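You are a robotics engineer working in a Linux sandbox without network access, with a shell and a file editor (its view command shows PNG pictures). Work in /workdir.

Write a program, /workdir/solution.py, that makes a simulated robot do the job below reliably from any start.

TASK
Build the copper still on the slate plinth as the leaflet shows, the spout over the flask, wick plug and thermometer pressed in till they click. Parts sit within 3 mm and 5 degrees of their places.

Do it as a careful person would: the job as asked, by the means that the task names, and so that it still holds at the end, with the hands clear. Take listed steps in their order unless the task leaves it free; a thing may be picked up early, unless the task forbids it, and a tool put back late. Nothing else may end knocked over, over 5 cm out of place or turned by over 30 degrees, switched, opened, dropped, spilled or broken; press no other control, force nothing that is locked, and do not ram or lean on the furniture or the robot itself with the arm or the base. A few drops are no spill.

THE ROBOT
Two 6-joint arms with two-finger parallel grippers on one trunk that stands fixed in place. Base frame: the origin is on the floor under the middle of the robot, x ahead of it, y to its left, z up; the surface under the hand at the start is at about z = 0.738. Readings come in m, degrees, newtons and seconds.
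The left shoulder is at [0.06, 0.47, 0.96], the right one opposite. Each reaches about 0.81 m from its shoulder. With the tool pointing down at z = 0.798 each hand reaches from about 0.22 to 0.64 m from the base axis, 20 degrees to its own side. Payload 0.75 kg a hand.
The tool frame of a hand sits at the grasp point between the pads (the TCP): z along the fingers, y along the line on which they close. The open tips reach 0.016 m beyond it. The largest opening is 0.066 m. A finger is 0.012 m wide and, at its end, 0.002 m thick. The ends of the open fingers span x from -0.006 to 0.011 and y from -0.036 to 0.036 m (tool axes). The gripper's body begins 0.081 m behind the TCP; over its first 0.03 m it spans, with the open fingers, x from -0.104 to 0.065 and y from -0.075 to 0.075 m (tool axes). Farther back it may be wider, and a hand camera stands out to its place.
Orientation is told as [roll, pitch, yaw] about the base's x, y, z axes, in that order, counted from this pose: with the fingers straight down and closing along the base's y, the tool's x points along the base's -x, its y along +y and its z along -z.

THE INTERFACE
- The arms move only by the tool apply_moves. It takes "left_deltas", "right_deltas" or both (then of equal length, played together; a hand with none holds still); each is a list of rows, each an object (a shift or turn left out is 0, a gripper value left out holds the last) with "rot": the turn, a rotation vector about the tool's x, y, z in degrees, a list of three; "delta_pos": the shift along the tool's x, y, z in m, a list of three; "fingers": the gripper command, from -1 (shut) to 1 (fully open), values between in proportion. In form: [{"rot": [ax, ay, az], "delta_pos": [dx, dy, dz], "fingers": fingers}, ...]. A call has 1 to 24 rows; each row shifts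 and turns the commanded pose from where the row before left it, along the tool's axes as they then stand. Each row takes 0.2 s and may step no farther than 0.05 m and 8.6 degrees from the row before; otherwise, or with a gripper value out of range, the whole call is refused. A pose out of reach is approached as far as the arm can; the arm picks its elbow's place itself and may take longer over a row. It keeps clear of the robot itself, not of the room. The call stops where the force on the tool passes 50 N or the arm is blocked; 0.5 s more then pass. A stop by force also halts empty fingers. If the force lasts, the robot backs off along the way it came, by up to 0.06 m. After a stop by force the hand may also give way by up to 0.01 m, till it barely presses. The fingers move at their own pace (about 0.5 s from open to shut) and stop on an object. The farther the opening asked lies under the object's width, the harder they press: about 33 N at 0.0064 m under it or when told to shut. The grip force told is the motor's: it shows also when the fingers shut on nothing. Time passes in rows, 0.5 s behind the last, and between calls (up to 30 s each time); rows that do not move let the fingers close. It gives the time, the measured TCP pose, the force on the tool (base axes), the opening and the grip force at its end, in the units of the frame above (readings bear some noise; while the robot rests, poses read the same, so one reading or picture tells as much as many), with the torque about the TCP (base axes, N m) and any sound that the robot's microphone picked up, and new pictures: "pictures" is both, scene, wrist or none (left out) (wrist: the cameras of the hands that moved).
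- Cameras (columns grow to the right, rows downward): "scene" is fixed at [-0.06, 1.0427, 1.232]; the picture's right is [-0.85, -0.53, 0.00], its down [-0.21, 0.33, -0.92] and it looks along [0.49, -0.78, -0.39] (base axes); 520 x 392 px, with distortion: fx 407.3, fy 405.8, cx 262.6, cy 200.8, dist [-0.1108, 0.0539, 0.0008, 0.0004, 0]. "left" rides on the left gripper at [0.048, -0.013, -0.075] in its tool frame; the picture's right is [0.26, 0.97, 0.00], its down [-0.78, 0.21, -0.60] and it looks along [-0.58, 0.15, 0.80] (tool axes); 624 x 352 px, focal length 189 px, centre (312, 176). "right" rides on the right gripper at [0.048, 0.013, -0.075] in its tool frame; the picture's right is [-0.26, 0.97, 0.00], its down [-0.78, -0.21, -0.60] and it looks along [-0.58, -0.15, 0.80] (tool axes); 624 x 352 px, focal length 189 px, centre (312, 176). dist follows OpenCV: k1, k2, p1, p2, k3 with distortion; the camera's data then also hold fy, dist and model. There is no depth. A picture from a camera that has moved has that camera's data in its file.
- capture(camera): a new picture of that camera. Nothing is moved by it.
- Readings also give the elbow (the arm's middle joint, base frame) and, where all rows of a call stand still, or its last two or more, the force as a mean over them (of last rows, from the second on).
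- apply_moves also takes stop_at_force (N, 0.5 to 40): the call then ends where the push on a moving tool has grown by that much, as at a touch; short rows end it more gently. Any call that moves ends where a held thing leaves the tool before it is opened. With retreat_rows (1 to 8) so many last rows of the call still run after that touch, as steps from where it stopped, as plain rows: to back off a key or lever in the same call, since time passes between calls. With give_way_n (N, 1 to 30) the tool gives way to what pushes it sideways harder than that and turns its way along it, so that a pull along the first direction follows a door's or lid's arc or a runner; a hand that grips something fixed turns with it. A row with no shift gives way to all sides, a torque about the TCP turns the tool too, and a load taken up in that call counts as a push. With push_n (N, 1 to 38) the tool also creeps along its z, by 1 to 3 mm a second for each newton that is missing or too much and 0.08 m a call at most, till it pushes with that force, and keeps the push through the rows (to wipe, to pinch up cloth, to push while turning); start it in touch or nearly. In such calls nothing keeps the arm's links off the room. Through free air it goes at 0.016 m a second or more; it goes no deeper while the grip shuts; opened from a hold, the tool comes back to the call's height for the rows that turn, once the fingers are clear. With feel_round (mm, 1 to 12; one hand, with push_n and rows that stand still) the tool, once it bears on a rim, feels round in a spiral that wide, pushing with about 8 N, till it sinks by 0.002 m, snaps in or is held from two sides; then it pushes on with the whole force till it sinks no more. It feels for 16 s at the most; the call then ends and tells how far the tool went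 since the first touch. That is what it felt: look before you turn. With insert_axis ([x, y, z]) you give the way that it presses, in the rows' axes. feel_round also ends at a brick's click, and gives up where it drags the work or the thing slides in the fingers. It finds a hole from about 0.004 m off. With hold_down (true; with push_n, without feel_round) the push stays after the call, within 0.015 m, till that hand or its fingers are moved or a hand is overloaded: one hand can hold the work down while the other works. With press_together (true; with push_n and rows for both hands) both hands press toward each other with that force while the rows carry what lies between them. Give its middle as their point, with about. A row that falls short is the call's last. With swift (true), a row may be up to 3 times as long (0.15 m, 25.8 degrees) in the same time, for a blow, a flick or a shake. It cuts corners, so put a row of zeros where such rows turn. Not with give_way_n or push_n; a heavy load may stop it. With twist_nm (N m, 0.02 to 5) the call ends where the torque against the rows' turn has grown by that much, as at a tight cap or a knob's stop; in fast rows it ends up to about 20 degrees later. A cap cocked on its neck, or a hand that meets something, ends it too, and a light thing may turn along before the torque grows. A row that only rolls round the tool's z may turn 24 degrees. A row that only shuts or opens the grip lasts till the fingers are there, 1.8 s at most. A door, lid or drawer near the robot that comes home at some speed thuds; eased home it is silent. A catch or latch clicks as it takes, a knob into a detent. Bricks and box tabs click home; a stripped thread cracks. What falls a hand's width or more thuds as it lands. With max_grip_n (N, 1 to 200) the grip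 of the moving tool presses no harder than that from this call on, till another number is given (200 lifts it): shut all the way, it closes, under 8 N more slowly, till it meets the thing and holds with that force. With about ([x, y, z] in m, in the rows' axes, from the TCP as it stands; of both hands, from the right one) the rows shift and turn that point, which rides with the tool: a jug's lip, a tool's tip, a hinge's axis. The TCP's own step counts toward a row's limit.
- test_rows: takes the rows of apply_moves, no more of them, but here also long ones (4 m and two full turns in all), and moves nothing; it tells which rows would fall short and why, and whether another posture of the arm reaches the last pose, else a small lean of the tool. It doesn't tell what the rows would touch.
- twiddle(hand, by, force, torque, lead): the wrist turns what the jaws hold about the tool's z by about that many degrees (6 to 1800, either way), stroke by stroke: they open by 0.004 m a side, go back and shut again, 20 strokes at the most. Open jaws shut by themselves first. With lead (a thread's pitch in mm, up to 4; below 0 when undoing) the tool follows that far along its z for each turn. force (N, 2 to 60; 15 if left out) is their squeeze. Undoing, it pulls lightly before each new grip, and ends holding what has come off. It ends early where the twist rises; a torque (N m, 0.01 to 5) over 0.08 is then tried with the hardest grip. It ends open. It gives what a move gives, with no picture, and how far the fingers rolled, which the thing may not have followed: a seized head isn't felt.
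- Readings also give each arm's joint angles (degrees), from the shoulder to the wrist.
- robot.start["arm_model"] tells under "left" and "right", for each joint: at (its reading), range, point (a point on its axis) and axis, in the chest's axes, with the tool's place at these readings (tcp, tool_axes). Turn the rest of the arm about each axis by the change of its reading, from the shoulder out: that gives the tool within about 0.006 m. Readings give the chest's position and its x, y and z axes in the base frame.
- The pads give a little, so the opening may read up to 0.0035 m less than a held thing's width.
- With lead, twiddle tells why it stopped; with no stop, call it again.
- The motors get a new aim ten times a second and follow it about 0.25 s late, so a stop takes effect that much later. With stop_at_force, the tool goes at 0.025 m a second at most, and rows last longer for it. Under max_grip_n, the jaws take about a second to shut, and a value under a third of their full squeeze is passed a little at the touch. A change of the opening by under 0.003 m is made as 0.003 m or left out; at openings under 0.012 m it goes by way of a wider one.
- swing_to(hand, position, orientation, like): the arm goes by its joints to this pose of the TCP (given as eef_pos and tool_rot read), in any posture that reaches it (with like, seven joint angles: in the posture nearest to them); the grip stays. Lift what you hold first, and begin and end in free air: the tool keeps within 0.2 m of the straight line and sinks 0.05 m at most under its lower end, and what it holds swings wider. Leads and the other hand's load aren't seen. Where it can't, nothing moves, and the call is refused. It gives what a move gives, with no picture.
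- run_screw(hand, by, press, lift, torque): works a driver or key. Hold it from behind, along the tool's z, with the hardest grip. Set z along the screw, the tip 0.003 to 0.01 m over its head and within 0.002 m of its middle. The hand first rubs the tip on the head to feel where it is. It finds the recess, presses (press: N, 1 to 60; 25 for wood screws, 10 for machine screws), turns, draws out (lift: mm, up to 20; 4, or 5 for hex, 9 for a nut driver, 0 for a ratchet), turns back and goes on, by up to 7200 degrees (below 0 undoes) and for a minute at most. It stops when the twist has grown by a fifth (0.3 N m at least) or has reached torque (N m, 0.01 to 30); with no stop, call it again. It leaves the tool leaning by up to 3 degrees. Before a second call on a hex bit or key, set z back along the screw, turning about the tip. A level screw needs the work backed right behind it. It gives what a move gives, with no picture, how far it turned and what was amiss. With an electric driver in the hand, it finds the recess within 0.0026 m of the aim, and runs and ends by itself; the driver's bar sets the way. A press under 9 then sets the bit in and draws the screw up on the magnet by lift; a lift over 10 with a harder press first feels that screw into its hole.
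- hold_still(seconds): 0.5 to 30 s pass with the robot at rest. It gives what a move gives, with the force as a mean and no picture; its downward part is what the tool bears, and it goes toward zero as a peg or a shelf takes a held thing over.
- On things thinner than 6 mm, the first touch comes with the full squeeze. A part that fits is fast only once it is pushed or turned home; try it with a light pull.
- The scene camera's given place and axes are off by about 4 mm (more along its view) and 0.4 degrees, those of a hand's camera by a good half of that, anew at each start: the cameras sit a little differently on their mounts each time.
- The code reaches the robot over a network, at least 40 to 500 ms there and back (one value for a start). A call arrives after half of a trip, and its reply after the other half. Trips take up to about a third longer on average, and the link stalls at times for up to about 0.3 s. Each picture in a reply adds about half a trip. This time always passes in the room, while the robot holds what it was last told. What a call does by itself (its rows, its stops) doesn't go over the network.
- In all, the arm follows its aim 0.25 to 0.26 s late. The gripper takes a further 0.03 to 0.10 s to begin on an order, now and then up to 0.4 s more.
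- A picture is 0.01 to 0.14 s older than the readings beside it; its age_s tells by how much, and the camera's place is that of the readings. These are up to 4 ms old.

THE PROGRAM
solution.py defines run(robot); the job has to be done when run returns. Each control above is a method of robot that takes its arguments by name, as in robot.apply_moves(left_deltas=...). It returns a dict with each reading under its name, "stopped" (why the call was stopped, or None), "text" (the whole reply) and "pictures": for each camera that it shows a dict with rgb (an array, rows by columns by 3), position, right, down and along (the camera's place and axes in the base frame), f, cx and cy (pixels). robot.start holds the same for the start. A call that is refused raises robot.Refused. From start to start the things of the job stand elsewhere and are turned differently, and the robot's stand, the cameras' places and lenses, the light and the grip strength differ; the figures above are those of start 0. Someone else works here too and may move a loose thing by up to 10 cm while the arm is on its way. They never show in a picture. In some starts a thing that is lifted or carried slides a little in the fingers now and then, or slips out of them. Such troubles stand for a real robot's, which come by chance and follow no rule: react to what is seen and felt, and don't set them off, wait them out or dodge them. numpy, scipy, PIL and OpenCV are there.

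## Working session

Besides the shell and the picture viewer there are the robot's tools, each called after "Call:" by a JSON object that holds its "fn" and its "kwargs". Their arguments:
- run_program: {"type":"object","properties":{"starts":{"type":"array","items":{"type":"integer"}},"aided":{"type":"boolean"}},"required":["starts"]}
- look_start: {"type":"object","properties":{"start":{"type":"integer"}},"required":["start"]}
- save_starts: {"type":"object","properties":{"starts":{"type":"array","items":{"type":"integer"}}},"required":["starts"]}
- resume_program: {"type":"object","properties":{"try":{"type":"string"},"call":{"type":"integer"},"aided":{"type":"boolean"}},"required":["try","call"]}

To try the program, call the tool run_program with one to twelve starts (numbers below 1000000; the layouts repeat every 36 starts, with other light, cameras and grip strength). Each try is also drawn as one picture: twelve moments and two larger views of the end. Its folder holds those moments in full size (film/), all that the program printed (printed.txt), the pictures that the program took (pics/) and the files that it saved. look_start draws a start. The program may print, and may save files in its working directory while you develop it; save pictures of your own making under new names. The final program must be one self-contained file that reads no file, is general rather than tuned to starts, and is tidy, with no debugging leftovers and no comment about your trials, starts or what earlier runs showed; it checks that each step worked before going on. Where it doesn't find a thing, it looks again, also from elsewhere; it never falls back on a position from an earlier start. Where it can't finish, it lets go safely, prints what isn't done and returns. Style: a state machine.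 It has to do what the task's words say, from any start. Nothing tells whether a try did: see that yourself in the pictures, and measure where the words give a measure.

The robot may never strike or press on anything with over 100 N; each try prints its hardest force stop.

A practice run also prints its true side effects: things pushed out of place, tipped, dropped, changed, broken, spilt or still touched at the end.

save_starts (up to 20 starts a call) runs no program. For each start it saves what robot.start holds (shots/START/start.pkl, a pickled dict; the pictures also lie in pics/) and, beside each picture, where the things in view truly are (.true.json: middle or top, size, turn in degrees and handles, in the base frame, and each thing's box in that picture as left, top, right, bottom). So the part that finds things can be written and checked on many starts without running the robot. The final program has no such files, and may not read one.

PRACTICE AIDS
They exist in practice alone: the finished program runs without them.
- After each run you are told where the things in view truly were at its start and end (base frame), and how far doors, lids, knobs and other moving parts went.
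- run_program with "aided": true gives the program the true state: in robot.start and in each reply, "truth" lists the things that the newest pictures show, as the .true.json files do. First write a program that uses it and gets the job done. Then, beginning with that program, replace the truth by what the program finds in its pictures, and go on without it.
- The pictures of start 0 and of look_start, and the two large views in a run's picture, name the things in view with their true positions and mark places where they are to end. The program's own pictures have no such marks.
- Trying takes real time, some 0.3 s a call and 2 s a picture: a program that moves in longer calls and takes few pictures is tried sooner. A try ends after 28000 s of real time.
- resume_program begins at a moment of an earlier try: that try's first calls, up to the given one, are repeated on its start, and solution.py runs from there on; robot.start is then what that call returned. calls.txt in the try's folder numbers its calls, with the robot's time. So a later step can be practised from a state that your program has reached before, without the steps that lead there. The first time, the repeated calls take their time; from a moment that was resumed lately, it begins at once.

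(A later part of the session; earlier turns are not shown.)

```bash
cd /workdir && cat src/c_parts.py src/d_view.py
```

```text
# ---------------------------------------------------------------- the kit (sizes in mm)

BROWN, BRASS, BLACK, GREY, WHITE, TABLE = range(6)
SLAB, BURNER_RING, PILLAR_RING, FLASK_RING, PIPE_SPAN = 20.0, -85.0, 35.0, 107.8, 120.0


def at(x=0.0, y=0.0, z=0.0, rotation=None):
    return pose(np.array([x, y, z]) * MM, rotation)


def hoop(stuff, inner, outer, low, high, frame=None, **edges):
    return Lathe(stuff, [(inner, low), (outer, low), (outer, high), (inner, high), (inner, low)], frame, **edges)


SHAPES = {
    "plinth": Shape(Block(GREY, (-150, -59.8, 0.5), (150, 59.8, SLAB)),
                    *[hoop(BRASS, r, r + 3, SLAB, 25.7, at(x))
                      for x, r in ((BURNER_RING, 22.5), (PILLAR_RING, 25.3), (FLASK_RING, 22.3))]),
    "holder": Shape(Block(BROWN, (-100, -50, 0), (100, 50, 6)),
                    *[hoop(BROWN, r - 5, r, 6, top, at(x, y))
                      for x, y, r, top in ((-60, 25, 10, 66), (60, 25, 10, 19.5), (-45, -28, 11, 17.3), (35, -28, 8.8, 21.7))]),
    "burner": Shape(Lathe(BRASS, [(0, 0), (20.2, 0), (21, 17.6), (18.3, 22.7), (9.5, 24.2), (9.5, 28), (7.2, 28),
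                                  (5.8, 26.8), (5.8, 16), (0, 16)])),
    "flask": Shape(Lathe(GREY, [(0, 0), *curve((20.3, 0), (21.1, 7), (20.8, 15), (16.2, 29), (11.8, 43), (11.3, 52),
                                               (12.4, 62)), (0, 62)])),
    "pillar": Shape(Lathe(BROWN, [(0, 0), (24.1, 0), (24.1, 8.4), (13.6, 20), (13.6, 61.5), (26, 70.2), (26, 82),
                                 (21.2, 82), (21.2, 73.8), (0, 73.8)])),
    "wick": Shape(Lathe(BRASS, [(0, 0), (3.8, 0), (5.4, 1.2), (5.4, 8.3), (9.55, 8.3), (9.55, 17.4), (8, 18.6), (0, 18.6)]),
                  Lathe(WHITE, [(0, 18.6), (3.1, 18.6), (3.1, 26), (0, 26)]), spacing=1.5),
    "stove": Shape(hoop(BLACK, 27.3, 30.1, 0, 10.6), hoop(BLACK, 27, 30, 44.8, 58),
                   hoop(BLACK, 27.7, 29.4, 10.6, 44.8, rims=False, limbs=False)),
    "boiler": Shape(Lathe(BROWN, [(0, 0), (25.4, 0), (25.4, 7.5),
                                   *curve((32.1, 7.5), (40.3, 19), (42, 32), (36.2, 50), (26.3, 60.3), pieces=3),
                                   (26.3, 80), (24.5, 80), (24.5, 59.7), (19.2, 59.7), (19.2, 10), (0, 10)])),
    "sieve": Shape(Lathe(BRASS, [(0, 0), (22.5, 0), (22.5, 2.2), (2.5, 2.2), (2.5, 23.3), (6, 23.3), (6, 35), (0, 35)]),
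                   spacing=2),
    "column": Shape(Lathe(BROWN, [(20.4, 0), (22.6, 0), (22.6, 9.8), (26, 9.8), (26, 50), (24, 50), (24, 11), (20.4, 11),
                                   (20.4, 0)])),
    "dome": Shape(Lathe(BROWN, [(0, 0), (22.8, 0), (22.8, 9.9),
                                 *curve((26.5, 9.9), (30, 23.5), (25.3, 36), (15.1, 45), (9, 50.1), pieces=3),
                                 (9, 64), (5.7, 64), (5.7, 50), (0, 50)])),
    "cooler": Shape(Lathe(BROWN, [(0, 0), (19.3, 0), (19.3, 8.2), (29.6, 8.2), (29.6, 79), (30.6, 81), (30.6, 83),
                                   (28.3, 83), (28.3, 10.5), (0, 10.5)]),
                    rod(BRASS, 2.2, (29.6, 0, 21), (71.7, 0, 18.2)), rod(BRASS, 2.2, (71.7, 0, 18.2), (73.4, 0, 6.5))),
    "coil": Shape(hoop(BROWN, 21.8, 26, 0, 57),
                  Lathe(BRASS, [(0, 74), (8.9, 74), (8.9, 94), (5.7, 94), (5.7, 80), (0, 80)])),
    "pipe": Shape(Lathe(BRASS, [(0, 42), (4, 42), (4, 54), (8.9, 54), (8.9, 82), (4.2, 82), (4.2, 68), (0, 68)]),
                  rod(BRASS, 6.4, (8, 0, 61.8), (16.4, 0, 61.8)), rod(BROWN, 5.8, (16.4, 0, 61.8), (49.3, 0, 66.1)),
                  rod(BROWN, 5.8, (49.3, 0, 66.1), (110.5, 0, 49.4)), rod(BROWN, 5.8, (110.5, 0, 49.4), (117.6, 0, 19)),
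                  Lathe(BRASS, [(0, 0), (4, 0), (4, 10.6), (7, 10.6), (7, 19), (0, 19)], at(PIPE_SPAN))),
    "thermometer": Shape(Lathe(GREY, [(0, 0), (2.9, 0), (2.9, 15), (16, 15), (16, 25), (15.1, 26.7), (0, 26.7)]),
                         Lathe(WHITE, [(0, 26), (14, 26), (14, 26.8), (0, 26.8)], rims=False, limbs=False), spacing=2),
}
KEYED = ("plinth", "holder", "cooler", "pipe")       # the things that are not round
PIPE_IN_HOLDER = at(-60, 25, 12)


@dataclass
class Step:
    """One step of the leaflet: where a part goes and how it is held."""
    name: str
    base: str               # the part that it sits on
    seat: np.ndarray        # its pose on that part
    depth: float            # how far it goes down into its seat
    over: float             # how far it goes down past other parts before that
    width: float            # its width where it is gripped
    band: float             # the height at which it is gripped
    reach: float            # how far the finger tips go past that place
    keyed: bool = False     # its turn about the upright matters
    clicks: bool = False


STEPS = [
    Step("burner", "plinth", at(BURNER_RING, 0, SLAB), 7, 0, 42, 15, 4),
    Step("flask", "plinth", at(FLASK_RING, 0, SLAB), 7, 0, 23, 54, 9),
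    Step("pillar", "plinth", at(PILLAR_RING, 0, SLAB), 7, 0, 52, 76, 12),
    Step("wick", "burner", at(z=20), 8, 0, 19, 13.5, 4, clicks=True),
    Step("stove", "plinth", at(BURNER_RING, 0, SLAB), 7, 39, 60, 51, 12),
    Step("boiler", "stove", at(z=50), 8, 0, 52, 71, 8),
    Step("sieve", "boiler", at(z=60), 20, 0, 12, 29, 8),
    Step("column", "boiler", at(z=70), 10, 15, 52, 38, 14),
    Step("dome", "column", at(z=40), 10, 0, 18, 58, 6),
    Step("cooler", "pillar", at(z=74.2), 8, 0, 60, 66, 14, keyed=True),
    Step("coil", "cooler", at(z=10.5), 72.5, 0, 18, 86, 8),
    Step("pipe", "dome", at(z=10), 12, 0, 18, 76, 6, keyed=True),
    Step("thermometer", "pipe", at(z=69.5), 12.5, 0, 32, 20.5, 9, clicks=True),
]


# ---------------------------------------------------------------- pictures

def sample(image, u, v):
    return cv2.remap(image, u.astype(np.float32), v.astype(np.float32), cv2.INTER_LINEAR,
                     borderMode=cv2.BORDER_REPLICATE)


class View:
    """A hand camera's picture, with the camera's pose and the maps that models are matched with."""

    def __init__(self, picture, camera, hands=()):
        self.rgb, self.camera = picture["rgb"], camera
        self.f, self.centre = picture["f"] * 1.003, np.array([picture["cx"], picture["cy"]]) - 0.5
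        self.size = np.array(self.rgb.shape[1::-1])
        blind = np.zeros(self.rgb.shape[:2], np.uint8)
        for piece in hands:
            local = apply(inv(camera), piece)
            if local[:, 2].mean() > 0.012:
                cv2.fillConvexPoly(blind, cv2.convexHull(np.round(self.pixels(local)).astype(np.int32)), 1)
        self.clear = np.minimum(cv2.distanceTransform(1 - blind, cv2.DIST_L2, 3), 99)
        smooth = cv2.GaussianBlur(self.rgb.astype(np.float32), (0, 0), 0.7)
        self.smooth = smooth
        grey = smooth.mean(2)
        level = cv2.GaussianBlur(grey, (0, 0), 2.0) + 14.0
        r, g, b = cv2.split(smooth)
        soft = cv2.GaussianBlur(smooth, (0, 0), 1.5) + 14.0
        slopes = []
        for dx, dy in ((1, 0), (0, 1)):
            d = cv2.Sobel(smooth, cv2.CV_32F, dx, dy, scale=1 / 8)
            rel = d / soft
            slopes.append(cv2.merge([0.7 * d.mean(2) / level, 1.3 * (rel[..., 0] - rel[..., 1]),
                                     0.7 * (rel[..., 2] - rel[..., 1])]))
        self.gx, self.gy = slopes
        xx, yy, xy = (self.gx ** 2).sum(2), (self.gy ** 2).sum(2), (self.gx * self.gy).sum(2)
        power = xx + yy
        self.grain = max(0.006, 1.6 * math.sqrt(np.percentile(power[self.clear > 4], 40)))
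        scale = 1.6 * cv2.GaussianBlur(power, (0, 0), 1.6) + (2 * self.grain) ** 2
        self.ridges = cv2.merge([(xx - yy) / scale, 2 * xy / scale]) * (self.clear > 3)[..., None]
        self.arm = self.q = self.colours = None
        self._blurred = {}

    def pixels(self, points):
        """Picture coordinates of points given in the camera's frame."""
        return points[..., :2] / np.maximum(points[..., 2:], 0.004) * self.f + self.centre

    def project(self, points):
        """Picture coordinates of points in the base frame, and whether the picture has them clear of the hands."""
        local = apply(inv(self.camera).astype(points.dtype), points.reshape(-1, 3)).reshape(points.shape)
        uv = self.pixels(local)
        return uv, (self.look_up(self.clear, uv) > 3) & (local[..., 2] > 0.02)

    def rays(self, uv):
        """Unit rays through pixels, in the base frame."""
        return unit(np.c_[(uv - self.centre) / self.f, np.ones(len(uv))]) @ self.camera[:3, :3].T

    def look_up(self, image, uv, outside=0):
        """Nearest-pixel values of a map at picture coordinates."""
        ij = np.round(uv).astype(np.int32)
        inside = ((ij >= 0) & (ij < self.size)).all(-1)
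        values = image[ij[..., 1] * inside, ij[..., 0] * inside]
        values[~inside] = outside
        return values

    def blurred(self, sigma):
        if sigma not in self._blurred:
            self._blurred[sigma] = cv2.GaussianBlur(self.ridges, (0, 0), sigma) * math.hypot(1, sigma / 1.2)
        return self._blurred[sigma]


@dataclass
class Body:
    """A thing with a pose in the base frame."""
    name: str
    shape: Shape
    T: np.ndarray

    def at(self, T):
        return Body(self.name, self.shape, T)

    @property
    def middle(self):
        return apply(self.T, self.shape.middle)

    def hit(self, eye, rays):
        return self.shape.hit(apply(inv(self.T), eye), rays @ self.T[:3, :3])


def hidden(eye, points, bodies):
    """Which points lie behind any of the bodies."""
    reach = np.linalg.norm(points - eye, axis=1)
    rays = (points - eye) / reach[:, None]
    out = np.zeros(len(points), bool)
    for body in bodies:
        out |= body.hit(eye, rays) < reach - 0.8 * MM
    return out


class Edges:
    """The edges of a body that a view should show."""

    def __init__(self, view, body, others=(), cell=2.5):
        eye, back = view.camera[:3, 3], inv(view.camera)
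        points, across, out = body.shape.outline(apply(inv(body.T), eye))
        points, across, out = apply(body.T, points), across @ body.T[:3, :3].T, out @ body.T[:3, :3].T
        local = apply(back, points)
        uv = view.pixels(local)
        inside = (local[:, 2] > 0.015) & ((uv > 2) & (uv < view.size - 3)).all(1)
        k = np.flatnonzero(inside & (view.look_up(view.clear, uv) > 4))
        flat = (across @ view.camera[:3, :3])[:, :2]
        key = np.c_[uv[k] // cell, (local[k, 2] // 0.01), flat[k, 0] > 0] @ [1, 1e3, 1e6, 1e9]
        k = k[np.unique(key, return_index=True)[1]]
        k = k[~hidden(eye, points[k] + 0.35 * MM * out[k], [body, *others])]
        self.points, self.across, self.uv, self.normal = points[k], across[k], uv[k], unit(flat[k])
        self.gain = view.f / (local[k, 2] * np.maximum(np.linalg.norm(flat[k], axis=1), 0.1))

    def __len__(self):
        return len(self.points)

    def doubled(self):
        n = self.normal
        return np.c_[n[:, 0] ** 2 - n[:, 1] ** 2, 2 * n[:, 0] * n[:, 1]]

    def strength(self, view, reach):
        """The picture's edge strength along each normal, in half pixels out to reach."""
        steps = np.arange(-reach, reach + 0.1, 0.5)
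        n = self.normal
        u, v = (self.uv[:, k:k + 1] + n[:, k:k + 1] * steps for k in (0, 1))
        nx, ny = n[:, :1, None], n[:, 1:, None]
        gx = sum(sample(view.gx, u - s * n[:, 1:], v + s * n[:, :1]) for s in (-1, 0, 1)) / 3
        gy = sum(sample(view.gy, u - s * n[:, 1:], v + s * n[:, :1]) for s in (-1, 0, 1)) / 3
        along, aside = ((gx * nx + gy * ny) ** 2).sum(2), ((gy * nx - gx * ny) ** 2).sum(2)
        return steps, np.sqrt(np.maximum(along - 2 * aside, 0)) * (sample(view.clear, u, v) > 2.5)

    def peaks(self, view, reach):
        """Offsets and weights of the strength's peaks along each normal."""
        steps, e = self.strength(view, reach)
        a, b, c = e[:, :-2], e[:, 1:-1], e[:, 2:]
        peak = (b > a) & (b >= c)
        offset = steps[1:-1] + 0.25 * (c - a) / np.maximum(2 * b - a - c, 1e-9) * peak
        weight = peak * b * b / (b * b + (2 * view.grain) ** 2) * (b / (e.max(1, keepdims=True) + 1e-9)) ** 0.5
        best = np.argsort(-weight, axis=1)[:, :4]
        return np.take_along_axis(offset, best, 1), np.take_along_axis(weight, best, 1)

    def support(self, view):
        """How well each edge point is borne out by the picture, 0 to 1."""
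        if not len(self):
            return np.zeros(0)
        offset, weight = self.peaks(view, 3)
        return (weight * np.exp(-0.5 * (offset / 0.8) ** 2)).max(1)

    def jacobian(self, pivot):
        return self.gain[:, None] * np.c_[self.across, np.cross(self.points - pivot, self.across)]
```

```bash
cd /workdir && cat src/e_fit.py src/f_arm.py
```

```text
# ---------------------------------------------------------------- fitting models to pictures

RANDOM = np.random.default_rng(0)


def scatter(shift, lean, height=None, spin=None, axis=UP):
    """Covariance of a pose: shift across and height along the axis (mm), lean and spin (degrees)."""
    along = np.outer(axis, axis)
    across = np.eye(3) - along
    S = np.zeros((6, 6))
    S[:3, :3] = (across * shift ** 2 + along * (shift if height is None else height) ** 2) * MM ** 2
    S[3:, 3:] = (across * lean ** 2 + along * (lean if spin is None else spin) ** 2) * math.radians(1) ** 2
    return S


def scan(view, edges, steps, pivot, blur):
    """Scores many small rigid steps (rows of six) by the edge ridges under the moved edge points."""
    stride = 1 + len(edges) // 200
    points, doubled = edges.points[::stride], edges.doubled()[::stride].astype(np.float32)
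    back = inv(view.camera)
    R = back[:3, :3] @ Rotation.from_rotvec(steps[:, 3:]).as_matrix()
    local = (points - pivot) @ R.transpose(0, 2, 1) + apply(back, pivot + steps[:, :3])[:, None]
    uv = view.pixels(local.astype(np.float32))
    ridges = sample(view.blurred(blur), uv[..., 0], uv[..., 1])
    inside = ((uv > 0) & (uv < view.size - 1)).all(-1)
    return ((ridges * doubled).sum(2) * inside).mean(1)


def search(view, edges, S, pivot, spread):
    """The step that suits the picture best, among those that the covariance S allows."""
    root = np.linalg.cholesky(S).T
    z = RANDOM.normal(size=(int(min(4000, 250 * spread)), 6)) * 1.2
    blurs = [b for b in (5, 3, 2) if b < 0.7 * spread] + [1.2, 1.2]
    for blur in blurs:
        best = z[np.argsort(0.003 * (z * z).sum(1) - scan(view, edges, z @ root, pivot, blur))[:24]]
        z = np.repeat(best, 16, axis=0)
        z += RANDOM.normal(size=z.shape) * RANDOM.random((len(z), 1)) * min(0.7, 1.5 * blur / spread)
    return best[0] @ root


@dataclass
class Match:
    """A body fitted to a picture."""
    body: Body
    step: np.ndarray
    covariance: np.ndarray
    support: float
    count: int
    surprise: float

    @property
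    def merit(self):
        return self.support - 0.006 * max(self.surprise - 6, 0)


def fit(view, body, S, others=(), edges=None):
    """Moves the body, within the covariance S, till its edges lie on the picture's. None if it is out of sight."""
    pivot, prior, step = body.middle, np.linalg.inv(S), np.zeros(6)
    edges = edges or Edges(view, body, others)
    if len(edges) < 15:
        return None
    J = edges.jacobian(pivot)
    spread = math.sqrt(np.mean(((J @ S) * J).sum(1)))
    if spread > 1.3:
        step = search(view, edges, S, pivot, spread)
    for reach in (4, 3, 2.5):
        if step.any():
            edges = Edges(view, body.at(nudged(body.T, step, pivot)), others)
        if len(edges) < 15:
            return None
        J, d = edges.jacobian(pivot + step[:3]), np.zeros(6)
        offsets, weights = edges.peaks(view, reach)
        for sigma in np.geomspace(0.55 * reach, 0.22 * reach, 6):
            w = weights * np.exp(-0.5 * ((offsets - (J @ d)[:, None]) / sigma) ** 2)
            agree = w.max(1)
            w /= (w.sum(1, keepdims=True) + 0.15) * 3.0 * max(sigma, 0.7) ** 2
            H = J.T @ (J * w.sum(1)[:, None]) + prior
            d = np.linalg.solve(H, J.T @ (w * offsets).sum(1) - prior @ step)
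        step = np.r_[step[:3] + d[:3], rotvec(turn(d[3:]) @ turn(step[3:]))]
    return Match(body.at(nudged(body.T, step, pivot)), step, np.linalg.inv(H), agree.mean(), len(edges),
                 step @ prior @ step)


# ---------------------------------------------------------------- the arms

SHOULDER = {"left": np.array([0.06, 0.47, 0.96]), "right": np.array([0.06, -0.47, 0.96])}
UPPER_ARM, FOREARM, HAND = np.array([0.06, 0.0, 0.3]), 0.3, 0.1998
Q_LOW = np.array([-125.0, -70.0, 20.0, -167.0, -97.0, -167.0])
Q_HIGH = np.array([125.0, 66.0, 168.0, 167.0, 118.0, 167.0])
REST = np.array([0.0, -45.0, 125.0, 0.0, 70.0, 0.0])
STIFFNESS = np.array([4.0, 6.0, 5.0, 1.3, 1.5, 1.0])        # N m per degree
JERK = np.array([0.08, 0.15, 0.18, 0.18, 0.18, 0.1])        # degrees by which a short joint move lands off
SHARED_LEAD = np.array([0.5, 0.0, 0.4, 0.8, 0.6, 0.6])      # how far a joint's leads for both ways change together
WIDEST = 0.066
STATES = 2 * 15 + 6 * (len(SHAPES) + 3)

# One finger in the tool frame, with y counted outward from its pad.
FINGER_TIP = np.array([(-1, 0, 16), (8.2, 0, 16), (-1, 3, 16), (8.2, 3.5, 16)]) * MM
FINGER_HEEL = np.array([(-25.4, 6.5, -53), (18.9, 5, -34.5), (-25.4, 25, -53), (18.9, 23.7, -34.5)]) * MM
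FINGER_ROOT = np.array([(x, y, z) for y in (6, 26) for x, z in
                        ((19, -34), (25.8, -44), (25.5, -53), (18.3, -75), (-18.3, -75), (-24, -53))]) * MM
FINGER_POINTS = np.vstack([FINGER_TIP + s * (FINGER_HEEL - FINGER_TIP) for s in (0, .08, .18, .3, .45, .7, 1)]
                          + [FINGER_ROOT])
# Balls (x, y, z, radius) that fill the right hand's body; the left hand is its mirror image.
HAND_BALLS = np.array([(-80, 0, -115, 33), (-45, 0, -105, 22), (54, 14, -84, 14), (35, 14, -85, 8),
                       *[(0, y, -97, 30) for y in (-44, -15, 15, 44)],
                       (0, 0, -135, 36), (0, 0, -170, 34), (0, 0, -200, 36)]) * MM


def both_fingers(points, opening):
    return [(points + [0, opening / 2, 0]) * [1, side, 1] for side in (1, -1)]


def links(q):
    """Elbow, wrist and tool pose as seen from the shoulder, and the joints' axes (q in degrees, any leading shape)."""
    waist = rot(2, q[..., 0])
    fore = waist @ rot(1, q[..., 1] + q[..., 2])
    rolled = fore @ rot(2, q[..., 3])
    R = rolled @ rot(1, q[..., 4]) @ rot(2, q[..., 5])
    elbow = waist @ rot(1, q[..., 1]) @ UPPER_ARM
    wrist = elbow + FOREARM * fore[..., 2]
    T = np.zeros(q.shape[:-1] + (4, 4))
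    T[..., :3, :3], T[..., :3, 3], T[..., 3, 3] = R, wrist + HAND * R[..., 2], 1.0
    axes = np.stack([waist[..., 2], waist[..., 1], waist[..., 1], fore[..., 2], rolled[..., 1], R[..., 2]], -2)
    return elbow, wrist, T, axes


def forward(shoulder, q):
    T = links(q)[2]
    T[..., :3, 3] += shoulder
    return T


def joint_jacobian(shoulder, q, point):
    """Shift of a point on the tool and turn of the tool, per degree of each joint."""
    elbow, wrist, _, axes = links(q)
    levers = point - shoulder - np.array([0 * elbow] * 2 + [elbow] + [wrist] * 3)
    return np.vstack([np.cross(axes, levers).T, axes.T]) * math.radians(1)


def inverse(shoulder, T):
    """Joint angles for tool poses, for both ways of the wrist (axis -2); nan where out of reach."""
    R = T[..., :3, :3]
    w = T[..., :3, 3] - HAND * R[..., 2] - shoulder
    d, upper = np.linalg.norm(w, axis=-1), np.linalg.norm(UPPER_ARM)
    waist = np.degrees(np.arctan2(w[..., 1], w[..., 0]))
    lean = np.arctan2(np.hypot(w[..., 0], w[..., 1]), w[..., 2])
    with np.errstate(invalid="ignore"):
        lift = lean - np.arccos((upper ** 2 + d * d - FOREARM ** 2) / (2 * upper * d))
        fore = np.degrees(lean + np.arccos((FOREARM ** 2 + d * d - upper ** 2) / (2 * FOREARM * d)))
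    lift = np.degrees(lift - math.atan2(UPPER_ARM[0], UPPER_ARM[2]))
    M = np.swapaxes(rot(2, waist) @ rot(1, fore), -1, -2) @ R
    first = np.degrees(np.arctan2(M[..., 1, 2], M[..., 0, 2]))
    bend = np.degrees(np.arccos(np.clip(M[..., 2, 2], -1, 1)))
    last = np.degrees(np.arctan2(M[..., 2, 1], -M[..., 2, 0]))
    return np.stack([np.stack([waist, lift, fore - lift, wrap(first + flip), side * bend, wrap(last + flip)], -1)
                     for side, flip in ((1, 0), (-1, 180))], -2)


class Trouble(Exception):
    """A step did not work."""


class Arm:
    """One arm. Its joints truly stand some degrees off their readings; they are soft and stick,
    so the command has to lead them. Angles and poses given to it are true ones."""

    def __init__(self, robot, hand, index):
        self.robot, self.hand, self.index = robot, hand, slice(index, index + 15)
        self.errors = np.zeros(15)      # joint offsets, their part that goes with the posture, the shoulder's shift
        self.lead = np.array([[0.2, 0.0, 0.6, 0.4, 0.4, 0.4], [-0.2, -1.5, -0.6, -0.4, -0.4, -0.4]])
        self.way = np.zeros(6)
        self.balls = HAND_BALLS * [1, -1 if hand == "left" else 1, 1, 1]
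        self.read(robot.start)
        self.aim = self.came_from = self.settled_at = self.q
        self.camera = self.hue = self.load = None

    # What the arm's readings and estimated errors give.

    def read(self, reply):
        """Takes in the readings; the joint angles are sharpened by the finer reading of the TCP."""
        hand, side = self.hand, -1 if self.hand == "left" else 1
        self.opening = reply[hand + "_grip_width"]
        self.wrench = np.r_[reply[hand + "_ft_force"], reply[hand + "_moment"]]
        q = np.array(reply[hand + "_joint angles"])[[0, 1, 3, 4, 5, 6]] * [side, 1, 1, side, 1, side]
        R = Rotation.from_euler("xyz", reply[hand + "_tool_rot"], degrees=True).as_matrix() * [-1, 1, -1]
        T = forward(SHOULDER[hand], q)
        weight = np.repeat([1 / (0.05 * MM), 1 / math.radians(0.05)], 3)
        J = joint_jacobian(SHOULDER[hand], q, T[:3, 3]) * weight[:, None]
        miss = np.r_[reply[hand + "_eef_pos"] - T[:3, 3], rotvec(R @ T[:3, :3].T)] * weight
        self.q = q + np.linalg.solve(J.T @ J + np.eye(6) / 0.05 ** 2, J.T @ miss)
        self.correct(0.0)

    def correct(self, change):
        self.errors += change
        self.bias = self.errors[:6] + self.errors[6:12]
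        self.shoulder = SHOULDER[self.hand] + self.errors[12:]
        self.angles = self.q + self.bias
        self.T = forward(self.shoulder, self.angles)

    def jacobian(self, pivot):
        J, joints = np.zeros((6, STATES)), joint_jacobian(self.shoulder, self.angles, pivot)
        J[:, self.index] = np.hstack([joints, joints, np.eye(6, 3)])
        return J

    def solve(self, T):
        """Joint angles for tool poses, for both ways of the wrist; nan where they are out of range."""
        q = inverse(self.shoulder, T)
        return np.where(((q - self.bias > Q_LOW) & (q - self.bias < Q_HIGH)).all(-1, keepdims=True), q, np.nan)

    def solve_near(self, T, near):
        """Joint angles for tool poses with the wrist bent the way it is in near."""
        return self.solve(T)[..., int(near[4] < 0), :]

    def body_balls(self, q):
        """Middles and radii of the balls that fill the hand and the arm."""
        elbow, wrist, T, _ = links(q)
        hand = self.balls[:, :3] @ np.swapaxes(T[..., :3, :3], -1, -2) + T[..., None, :3, 3]
        s = np.linspace(0, 0.86, 7)[:, None]
        arm = [elbow[..., None, :] + s * (wrist - elbow)[..., None, :], (0.4 + 0.6 * s[::2]) * elbow[..., None, :]]
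        return np.concatenate([hand] + arm, -2) + self.shoulder, np.r_[self.balls[:, 3], np.full(11, 0.04)]

    def fingers(self):
        """The convex pieces of both fingers, in the base frame."""
        return [apply(self.T, finger) for piece in (np.vstack([FINGER_TIP, FINGER_HEEL]), FINGER_ROOT)
                for finger in both_fingers(piece, self.opening)]

    # Moving.

    def send(self, rows, **options):
        reply = self.robot.apply_moves(**{self.hand + "_deltas": rows}, **options)
        self.read(reply)
        return reply

    def command(self, aims, pace=1.0):
        """Sends the commanded joint angles through the aims; gives the text of the replies."""
        rows, q0, text = [], self.aim, ""
        for q1 in aims:
            rough = links(np.linspace(q0, q1, 12))[2]
            length = np.linalg.norm(np.diff(rough[:, :3, 3], axis=0), axis=1).max() * 11
            angle = max(np.linalg.norm(rotvec(a[:3, :3].T @ b[:3, :3])) for a, b in zip(rough, rough[1:])) * 11
            count = math.ceil(max(length / 0.045, math.degrees(angle) / 8, np.abs(q1 - q0).max() / 9, 1e-3) / pace)
            qs = np.linspace(q0, q1, count + 1)
            poses = links(qs)[2]
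            for q, a, b in zip(qs[1:], poses, poses[1:]):
                step = inv(a) @ b
                rows.append((q, {"delta_pos": step[:3, 3].tolist(), "rot": np.degrees(rotvec(step)).tolist()}))
            q0 = q1
        for i in range(0, len(rows), 24):
            batch = rows[i:i + 24]
            reply = self.send([row for _, row in batch])
            self.aim = batch[-1][0]
            text += reply["text"]
            if reply["stopped"] or "out of reach" in reply["text"]:
                self.swing(self.angles)
                raise Trouble(f"the {self.hand} arm fell short ({reply['stopped'] or 'out of reach'})")
        return text

    def swing(self, angles):
        """Goes to the angles by the robot's own joint move, which also passes a straight wrist."""
        q, side = angles - self.bias, -1 if self.hand == "left" else 1
        T = forward(SHOULDER[self.hand], q)
        turned = Rotation.from_matrix(T[:3, :3] * [-1, 1, -1]).as_euler("xyz", degrees=True)
        like = np.insert(q * [side, 1, 1, side, 1, side], 2, 0.0)
        try:
            self.read(self.robot.swing_to(hand=self.hand, position=T[:3, 3].tolist(), orientation=turned.tolist(),
                                          like=like.tolist()))
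        except self.robot.Refused as refusal:
            raise Trouble(f"the {self.hand} arm could not swing ({refusal})")
        self.aim, self.way = q, np.zeros(6)

    def follow(self, path, pace=1.0, learn=True):
        """Moves the joints through the path of angles. Each command leads its joint by what that needs;
        the command of a joint that is to stay rests midway between its two leads."""
        aims, way = [], None
        q = self.came_from = self.q
        for target in np.array(path) - self.bias:
            before, way = way, np.sign(target - q) * (np.abs(target - q) > 0.4 * JERK)
            lead = np.where(way == 0, self.lead.mean(0), np.where(way > 0, *self.lead))
            if before is None or (way != before).any():
                aims.append(q + lead)
            q = np.where(way == 0, q, target)
            aims.append(q + lead)
        self.command(aims, pace)
        self.way = way
        if learn:
            self.learn()

    def learn(self):
        """Notes by how much the joints trail their command after a move through free air."""
        for j, (lead, moved) in enumerate(zip(np.clip(self.aim - self.q, -3.5, 3.5), self.q - self.came_from)):
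            way = self.way[j] or np.sign(moved) * (abs(moved) > JERK[j])
            k = int(way < 0)
            change = lead - self.lead[k, j]
            if way and abs(moved) > 0.06:
                self.lead[k, j] += change * (0.8 if abs(moved) > 3 else 0.5)
                self.lead[1 - k, j] += change * SHARED_LEAD[j] * (0.8 if abs(moved) > 3 else 0.2)
            elif change * way > 0:
                self.lead[k, j] += 0.7 * change
        self.lead = -np.sort(-self.lead, axis=0)

    def travel(self, route):
        for q in route:
            if q[4] * self.angles[4] > 0 and min(abs(q[4]), abs(self.angles[4])) > 10:
                self.follow([q])
            else:
                for piece in np.linspace(self.angles, q, 2 + int(np.abs(q - self.angles).max() / 60))[1:]:
                    self.swing(piece)

    def line(self, goal, pace=0.5, learn=True):
        """Takes the tool straight to a pose nearby."""
        start, tcp = self.T, self.T[:3, 3]
        step = np.r_[goal[:3, 3] - tcp, rotvec(goal[:3, :3] @ start[:3, :3].T)]
        shares = np.linspace(0, 1, 2 + int(np.linalg.norm(step[:3]) / 0.012))[1:]
        path = self.solve_near(np.array([nudged(start, s * step, tcp) for s in shares]), self.angles)
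        if not (np.abs(np.diff(np.vstack([self.angles, path]), axis=0)) < 40).all():
            raise Trouble(f"the {self.hand} arm has no straight way")
        self.follow(path, pace, learn)

    def miss(self, goal, point):
        """The step that would take the tool to the goal, told at a point that rides with the tool."""
        carried = goal @ inv(self.T)
        return np.r_[apply(carried, point) - point, rotvec(carried)]

    def settle(self, goal, point, across, upright=1.5, lean=0.8, slope=(0, 0), tries=12, learn=True):
        """Corrects the pose by the fewest joints that do it, till a point (in the tool frame) is in its place.

        The tolerances are in mm and degrees; across counts from a line of that slope through the place."""
        weight = np.diag(1 / np.array([across * MM] * 2 + [upright * MM] + [math.radians(lean)] * 3))
        weight[:2, 2] = -weight[0, 0] * np.array(slope)
        for attempt in range(tries):
            miss = weight @ self.miss(goal, apply(self.T, point))
            if max(math.hypot(*miss[:2]), abs(miss[2]), np.linalg.norm(miss[3:])) < 1 + attempt / tries:
                break
            J = weight @ joint_jacobian(self.shoulder, self.angles, apply(self.T, point))
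            choices = []
            for mask in range(1, 64):
                A = J * [mask >> j & 1 for j in range(6)]
                dq = np.linalg.solve(A.T @ A + np.eye(6) * 0.05, A.T @ miss)
                if (np.abs(dq) > 0.4 * JERK).any():
                    choices.append((np.sum((miss - A @ dq) ** 2) + 0.6 * np.sum((A * JERK) ** 2) + 0.05 * dq @ dq, mask, dq))
            if choices:
                self.follow([self.angles + min(choices)[2]], learn=learn)

    def slope(self, point):
        """How far aside a point (in the tool frame) goes for each unit that the shoulder alone lifts it."""
        way = joint_jacobian(self.shoulder, self.angles, apply(self.T, point))[:3, 1]
        return way[:2] / way[2]

    def bearing(self):
        """The upward force on the tool, as the shoulder's motor tells it."""
        way = joint_jacobian(self.shoulder, self.angles, self.T[:3, 3])[:, 1]
        return way @ self.wrench / way[2]

    def sink(self, point, drop):
        """Lowers a point (in the tool frame) by the shoulder alone. True if it bears on something before that."""
        low, aim, forces = apply(self.T, point)[2] - drop, self.q + self.lead.mean(0), []
        over = 0.0
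        while apply(self.T, point)[2] > low:
            if over > 1.0 or over > 0.45 and forces[-1] > min(forces) + 2.0:
                return True
            aim[1] = self.q[1] + self.lead[0, 1] + max(over, -0.1) + 0.26
            self.command([aim.copy()], pace=0.2)
            over = aim[1] - self.q[1] - self.lead[0, 1]
            forces.append(self.bearing())
        return False

    def push(self, force, point, anchor):
        """Presses down harder by so many newtons at a point, and steers the tool back over the anchor pose."""
        J = joint_jacobian(self.shoulder, self.angles, point)
        miss = self.miss(anchor, point) * [1, 1, 0, 1, 1, 1]
        weighted = J * np.repeat([1, 0.15], 3)[:, None]
        back = np.linalg.solve(weighted.T @ weighted + 2e-7 * np.eye(6), weighted.T @ (miss * np.repeat([1, 0.15], 3)))
        return self.command([self.aim - force * J[2] / math.radians(1) / STIFFNESS + 0.7 * back], pace=0.4)

    def grip(self, opening):
        self.send([{"fingers": float(np.clip(2 * opening / WIDEST - 1, -1, 1))}])
```

```bash
cd /workdir && cat src/g_world.py
```

```text
# ---------------------------------------------------------------- what is known of the room

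MOUNT = {hand: pose([0.0478, side * 0.0125, -0.0747], Rotation.from_matrix(np.array(
    [[-side * 0.2558, 0.9667, 0], [-0.7757, -side * 0.2052, -0.5968], [-0.577, -side * 0.1528, 0.8023]]).T).as_matrix())
    for hand, side in (("left", -1), ("right", 1))}
POSTURE_ERROR = np.array([0.15, 0.25, 0.25, 0.3, 0.3, 0.3])
ARM_ERROR = np.r_[1.2, 1.2, 1.2, 3, 3, 3, POSTURE_ERROR, [4 * MM] * 3]
BALL = unit(np.array([(x, y, z) for x in (-1, 0, 1) for y in (-1, 0, 1) for z in (-1, 0, 1) if x or y or z]))


class FingerEdges(Shape):
    """The outline of the open fingers, by which a camera's place on its hand is measured."""

    def __init__(self):
        lines = [(FINGER_TIP[0], FINGER_TIP[1], 0.1, 0.9, 6), (FINGER_TIP[3], FINGER_HEEL[3], 0.03, 0.8, 40),
                 (FINGER_TIP[0], FINGER_HEEL[0], 0.03, 0.7, 40)]
        points = np.vstack([a + np.linspace(s0, s1, n)[:, None] * (b - a) for a, b, s0, s1, n in lines])
        runs = np.vstack([np.tile(unit(b - a), (n, 1)) for a, b, _, _, n in lines])
        runs = np.vstack([runs, runs * [1, -1, 1]])
        self.creases = np.hstack([np.vstack(both_fingers(points, WIDEST)), runs, runs])
        self.solids = self.back = ()
        self.middle, self.radius = np.zeros(3), 0.0


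class Thing:
    """A pose that hangs on a parent (an arm, another thing or nothing), with six entries in the world's covariance."""

    def __init__(self, name, parent, local, index):
        self.name, self.parent, self.local, self.index = name, parent, local, slice(index, index + 6)
        self.shape = SHAPES.get(name)
        self.known = False          # its place is known
        self.built = False          # it sits where the leaflet shows it

    @property
    def T(self):
        return self.parent.T @ self.local if self.parent else self.local

    @property
    def body(self):
        return Body(self.name, self.shape, self.T)

    def own_jacobian(self, pivot):
        T = self.T
        R = T[:3, :3]
        return np.block([[R, np.cross(R.T, pivot - T[:3, 3]).T], [0 * R, R]])

    def jacobian(self, pivot):
        J = self.parent.jacobian(pivot) if self.parent else np.zeros((6, STATES))
        J[:, self.index] = self.own_jacobian(pivot)
        return J

    def correct(self, change):
        self.local = self.local @ pose(change[:3], turn(change[3:]))


class World:
    """One Kalman filter over the arms' errors, the cameras' mounts, the table and all things on it."""

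    def __init__(self, robot):
        self.robot, self.P = robot, np.zeros((STATES, STATES))
        self.arms = [Arm(robot, "left", 0), Arm(robot, "right", 15)]
        indices = iter(range(30, STATES, 6))
        self.table = Thing("table", None, pose([0.45, 0, 0.74]), next(indices))
        self.P[self.table.index, self.table.index] = scatter(0, 0, height=10)
        self.things = {name: Thing(name, self.table, np.eye(4), next(indices)) for name in SHAPES}
        for arm in self.arms:
            self.P[arm.index, arm.index] = np.diag(ARM_ERROR) ** 2
            arm.camera = Thing("camera", arm, MOUNT[arm.hand], next(indices))
            self.P[arm.camera.index, arm.camera.index] = scatter(1.4, 0.25, height=3)
        self.ground = None
        self.frames = [*self.arms, *[arm.camera for arm in self.arms], self.table, *self.things.values()]

    @property
    def floor(self):
        return self.table.T[2, 3]

    def other(self, arm):
        return self.arms[arm is self.arms[0]]

    def bodies(self, *without):
        return [t.body for t in self.things.values() if t.known and t not in without]

    # The filter.

    def update(self, H, S, step, after=0.0):
        """Takes in that the quantities H x, of covariance S, were found at step with the covariance after."""
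        K = np.linalg.solve(S, H @ self.P).T
        self.P -= K @ (S - after) @ K.T
        self.P = (self.P + self.P.T) / 2
        change = K @ step
        for frame in self.frames:
            frame.correct(change[frame.index])

    def loosen(self, thing, S):
        """The thing may have moved: adds a covariance, told in base axes about its middle."""
        back = np.linalg.inv(thing.own_jacobian(thing.body.middle))
        self.P[thing.index, thing.index] += back @ S @ back.T

    def drift(self, arm, least=0.0):
        """The part of the arm's errors that goes with its posture changes as it moves."""
        keep = math.exp(-np.sum((arm.q - arm.settled_at) ** 2) / 35 ** 2 - least)
        arm.settled_at, i = arm.q.copy(), slice(arm.index.start + 6, arm.index.start + 12)
        self.P[i] *= keep
        self.P[:, i] *= keep
        self.P[i, i] += np.diag(POSTURE_ERROR ** 2) * (1 - keep ** 2)
        arm.correct(np.r_[np.zeros(6), arm.errors[6:12] * (keep - 1), np.zeros(3)])

    def hang(self, thing, parent):
        """From now on the thing moves with that parent."""
        T = thing.T
        old = thing.jacobian(T[:3, 3]) - parent.jacobian(T[:3, 3])
        A = np.eye(STATES)
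        A[thing.index] = np.linalg.solve(thing.own_jacobian(T[:3, 3]), old)
        self.P = A @ self.P @ A.T
        thing.parent, thing.local = parent, inv(parent.T) @ T

    def put(self, thing, T, S, parent=None):
        """Forgets where the thing was: it is at T, within the covariance S, on the parent or the table."""
        thing.parent = parent or self.table
        thing.local, thing.known = inv(thing.parent.T) @ T, True
        self.P[thing.index] = self.P[:, thing.index] = 0
        self.loosen(thing, S)

    def tie(self, thing, frame, T, pivot, noise):
        """Takes in that the thing is at T, which moves with the frame, within the noise (about the pivot)."""
        H = thing.jacobian(pivot) - frame.jacobian(pivot)
        carried = T @ inv(thing.T)
        self.update(H, H @ self.P @ H.T + noise, np.r_[apply(carried, pivot) - pivot, rotvec(carried)])

    def doubt(self, thing, frame, pivot):
        """The covariance of a thing's pose as seen from a frame."""
        H = thing.jacobian(pivot) - frame.jacobian(pivot)
        return H @ self.P @ H.T

    # Pictures.

    def picture(self, arm):
        """A new picture, with the hands masked out."""
        for each in self.arms:
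            self.drift(each)
        other = self.other(arm)
        balls = [middle + radius * BALL for middle, radius in zip(*other.body_balls(other.angles))]
        view = View(self.robot.capture(camera=arm.hand)["pictures"][arm.hand], arm.camera.T,
                    arm.fingers() + other.fingers() + balls)
        view.arm, view.q = arm, arm.q
        return view

    @contextmanager
    def recall(self, view):
        """Lets the arm stand, in thought, where it took the view."""
        arm, now = view.arm, view.arm.q
        arm.q = view.q
        self.drift(arm)
        view.camera = arm.camera.T
        yield arm
        view.camera, arm.q = arm.camera.T, now
        self.drift(arm)

    def measure_mount(self, arm):
        """Finds the camera's place on the hand from the open fingers in its picture."""
        view = View(self.robot.capture(camera=arm.hand)["pictures"][arm.hand], arm.camera.T)
        H = arm.jacobian(arm.T[:3, 3]) - arm.camera.jacobian(arm.T[:3, 3])
        S = H @ self.P @ H.T + scatter(0.2, 0.05)
        match = fit(view, Body("fingers", FingerEdges(), arm.T), S)
        if match and match.support > 0.5:
            self.update(H, S, match.step, match.covariance)
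            return True
        return False

    def match(self, view, thing, slack=None):
        """Fits one thing to the view and takes in the result; slack is a covariance by which it may have moved.

        Gives True if it is there, False if it isn't and None if the view can't tell."""
        arm, body = view.arm, thing.body
        view.camera = arm.camera.T
        others, sight = self.bodies(thing), body.middle - view.camera[:3, 3]
        distance, edges = np.linalg.norm(sight), Edges(view, body, others)
        H = thing.jacobian(body.middle) - arm.camera.jacobian(body.middle)
        S = H @ self.P @ H.T + scatter(0.2 + 1.2 * distance, 0.02 / body.shape.radius,
                                       0.3 + distance * (2 + 0.2 / body.shape.radius), axis=sight / distance)
        match = fit(view, body, S, others, edges)
        if match and slack is not None and match.merit < 0.7:
            moved = fit(view, body, S + slack, others, edges)
            if moved and moved.merit > max(match.merit + 0.1, 0.35):
                match, S = moved, S + slack
                self.loosen(thing, slack)
        self.note(thing, match)
        if match is None or match.merit < 0.27:
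            return False if match and match.count > 50 else None
        self.update(H, S, match.step, match.covariance)
        return True

    def note(self, thing, match):
        pass

    def absorb(self, view, slack):
        """Fits all known things to the view; gives what it told of each."""
        shown = [(len(Edges(view, t.body, self.bodies(t), cell=4)), t) for t in self.things.values() if t.known]
        seen = {thing: self.match(view, thing, slack.get(thing))
                for count, thing in sorted(shown, key=lambda pair: -pair[0]) if count >= 12}
        view.camera = view.arm.camera.T
        return seen

    def look(self, arm, slack=None):
        """Takes a picture and fits all known things to it; gives the view and what it told of each."""
        view, slack = self.picture(arm), dict(slack or {})
        if arm.load:
            self.loosen(arm.load, scatter(0.2, 0.08, 0.05, 0.3, axis=arm.T[:3, 1]))
            slack[arm.load] = scatter(3, 1, 0.2, 6, axis=arm.T[:3, 1])
        return view, self.absorb(view, slack)

    def review(self, views):
        """Fits all known things to earlier views afresh; gives those that the views speak against."""
        for arm in self.arms:
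            self.P[arm.index, arm.index] += np.diag(0.2 * ARM_ERROR) ** 2
        votes = {thing: 0 for thing in self.things.values() if thing.known}
        for thing in votes:
            self.loosen(thing, scatter(2, 0, 0, 1) if thing.parent is self.table else scatter(0.5, 0.2))
        for view in views:
            with self.recall(view):
                for thing, there in self.absorb(view, {}).items():
                    votes[thing] += {True: 1, False: -1, None: 0}[there]
        return [thing for thing in votes if votes[thing] < 0]

    def stray(self, thing, views):
        """A pose of the thing that the views bear out clearly better than the known one, if there is one."""
        body, others = thing.body, self.bodies(thing)

        def merit(candidate):
            return sum(m.merit for m in (fit(view, candidate, scatter(0.7, 0.5), others) for view in views) if m)

        moved = [m.body for m in (fit(view, body, scatter(4, 6), others) for view in views) if m]
        best = max(moved, key=merit, default=body)
        return best.T if merit(best) > merit(body) + 0.09 * len(views) else None

    # Taking and leaving things.

    def take(self, arm, thing, pad):
        """The fingers have shut on the thing: it lies square between the pads at that point and rides along."""
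        self.drift(arm, 0.03)
        self.hang(thing, arm)
        arm.load, thing.built, across = thing, False, arm.T[:3, 1]
        self.loosen(thing, scatter(0.4, 1.5, 2.0, 0.7, axis=across))
        T = thing.T
        axis, pad = T[:3, 2], apply(arm.T, pad)
        point = T[:3, 3] + axis * ((pad - T[:3, 3]) @ axis)
        squared = turn_between(axis, axis - across * (axis @ across))
        T = nudged(T, np.r_[across * ((pad - point) @ across), rotvec(squared)], point)
        noise = scatter(100, 0, 0.3, axis=across) + scatter(0, 100, 0, 0.5, axis=unit(np.cross(across, axis)))
        self.tie(thing, arm, T, point, noise)

    def leave(self, arm, parent):
        """The fingers have opened: the load stays on the parent."""
        self.drift(arm, 0.03)
        self.hang(arm.load, parent)
        arm.load = None
```

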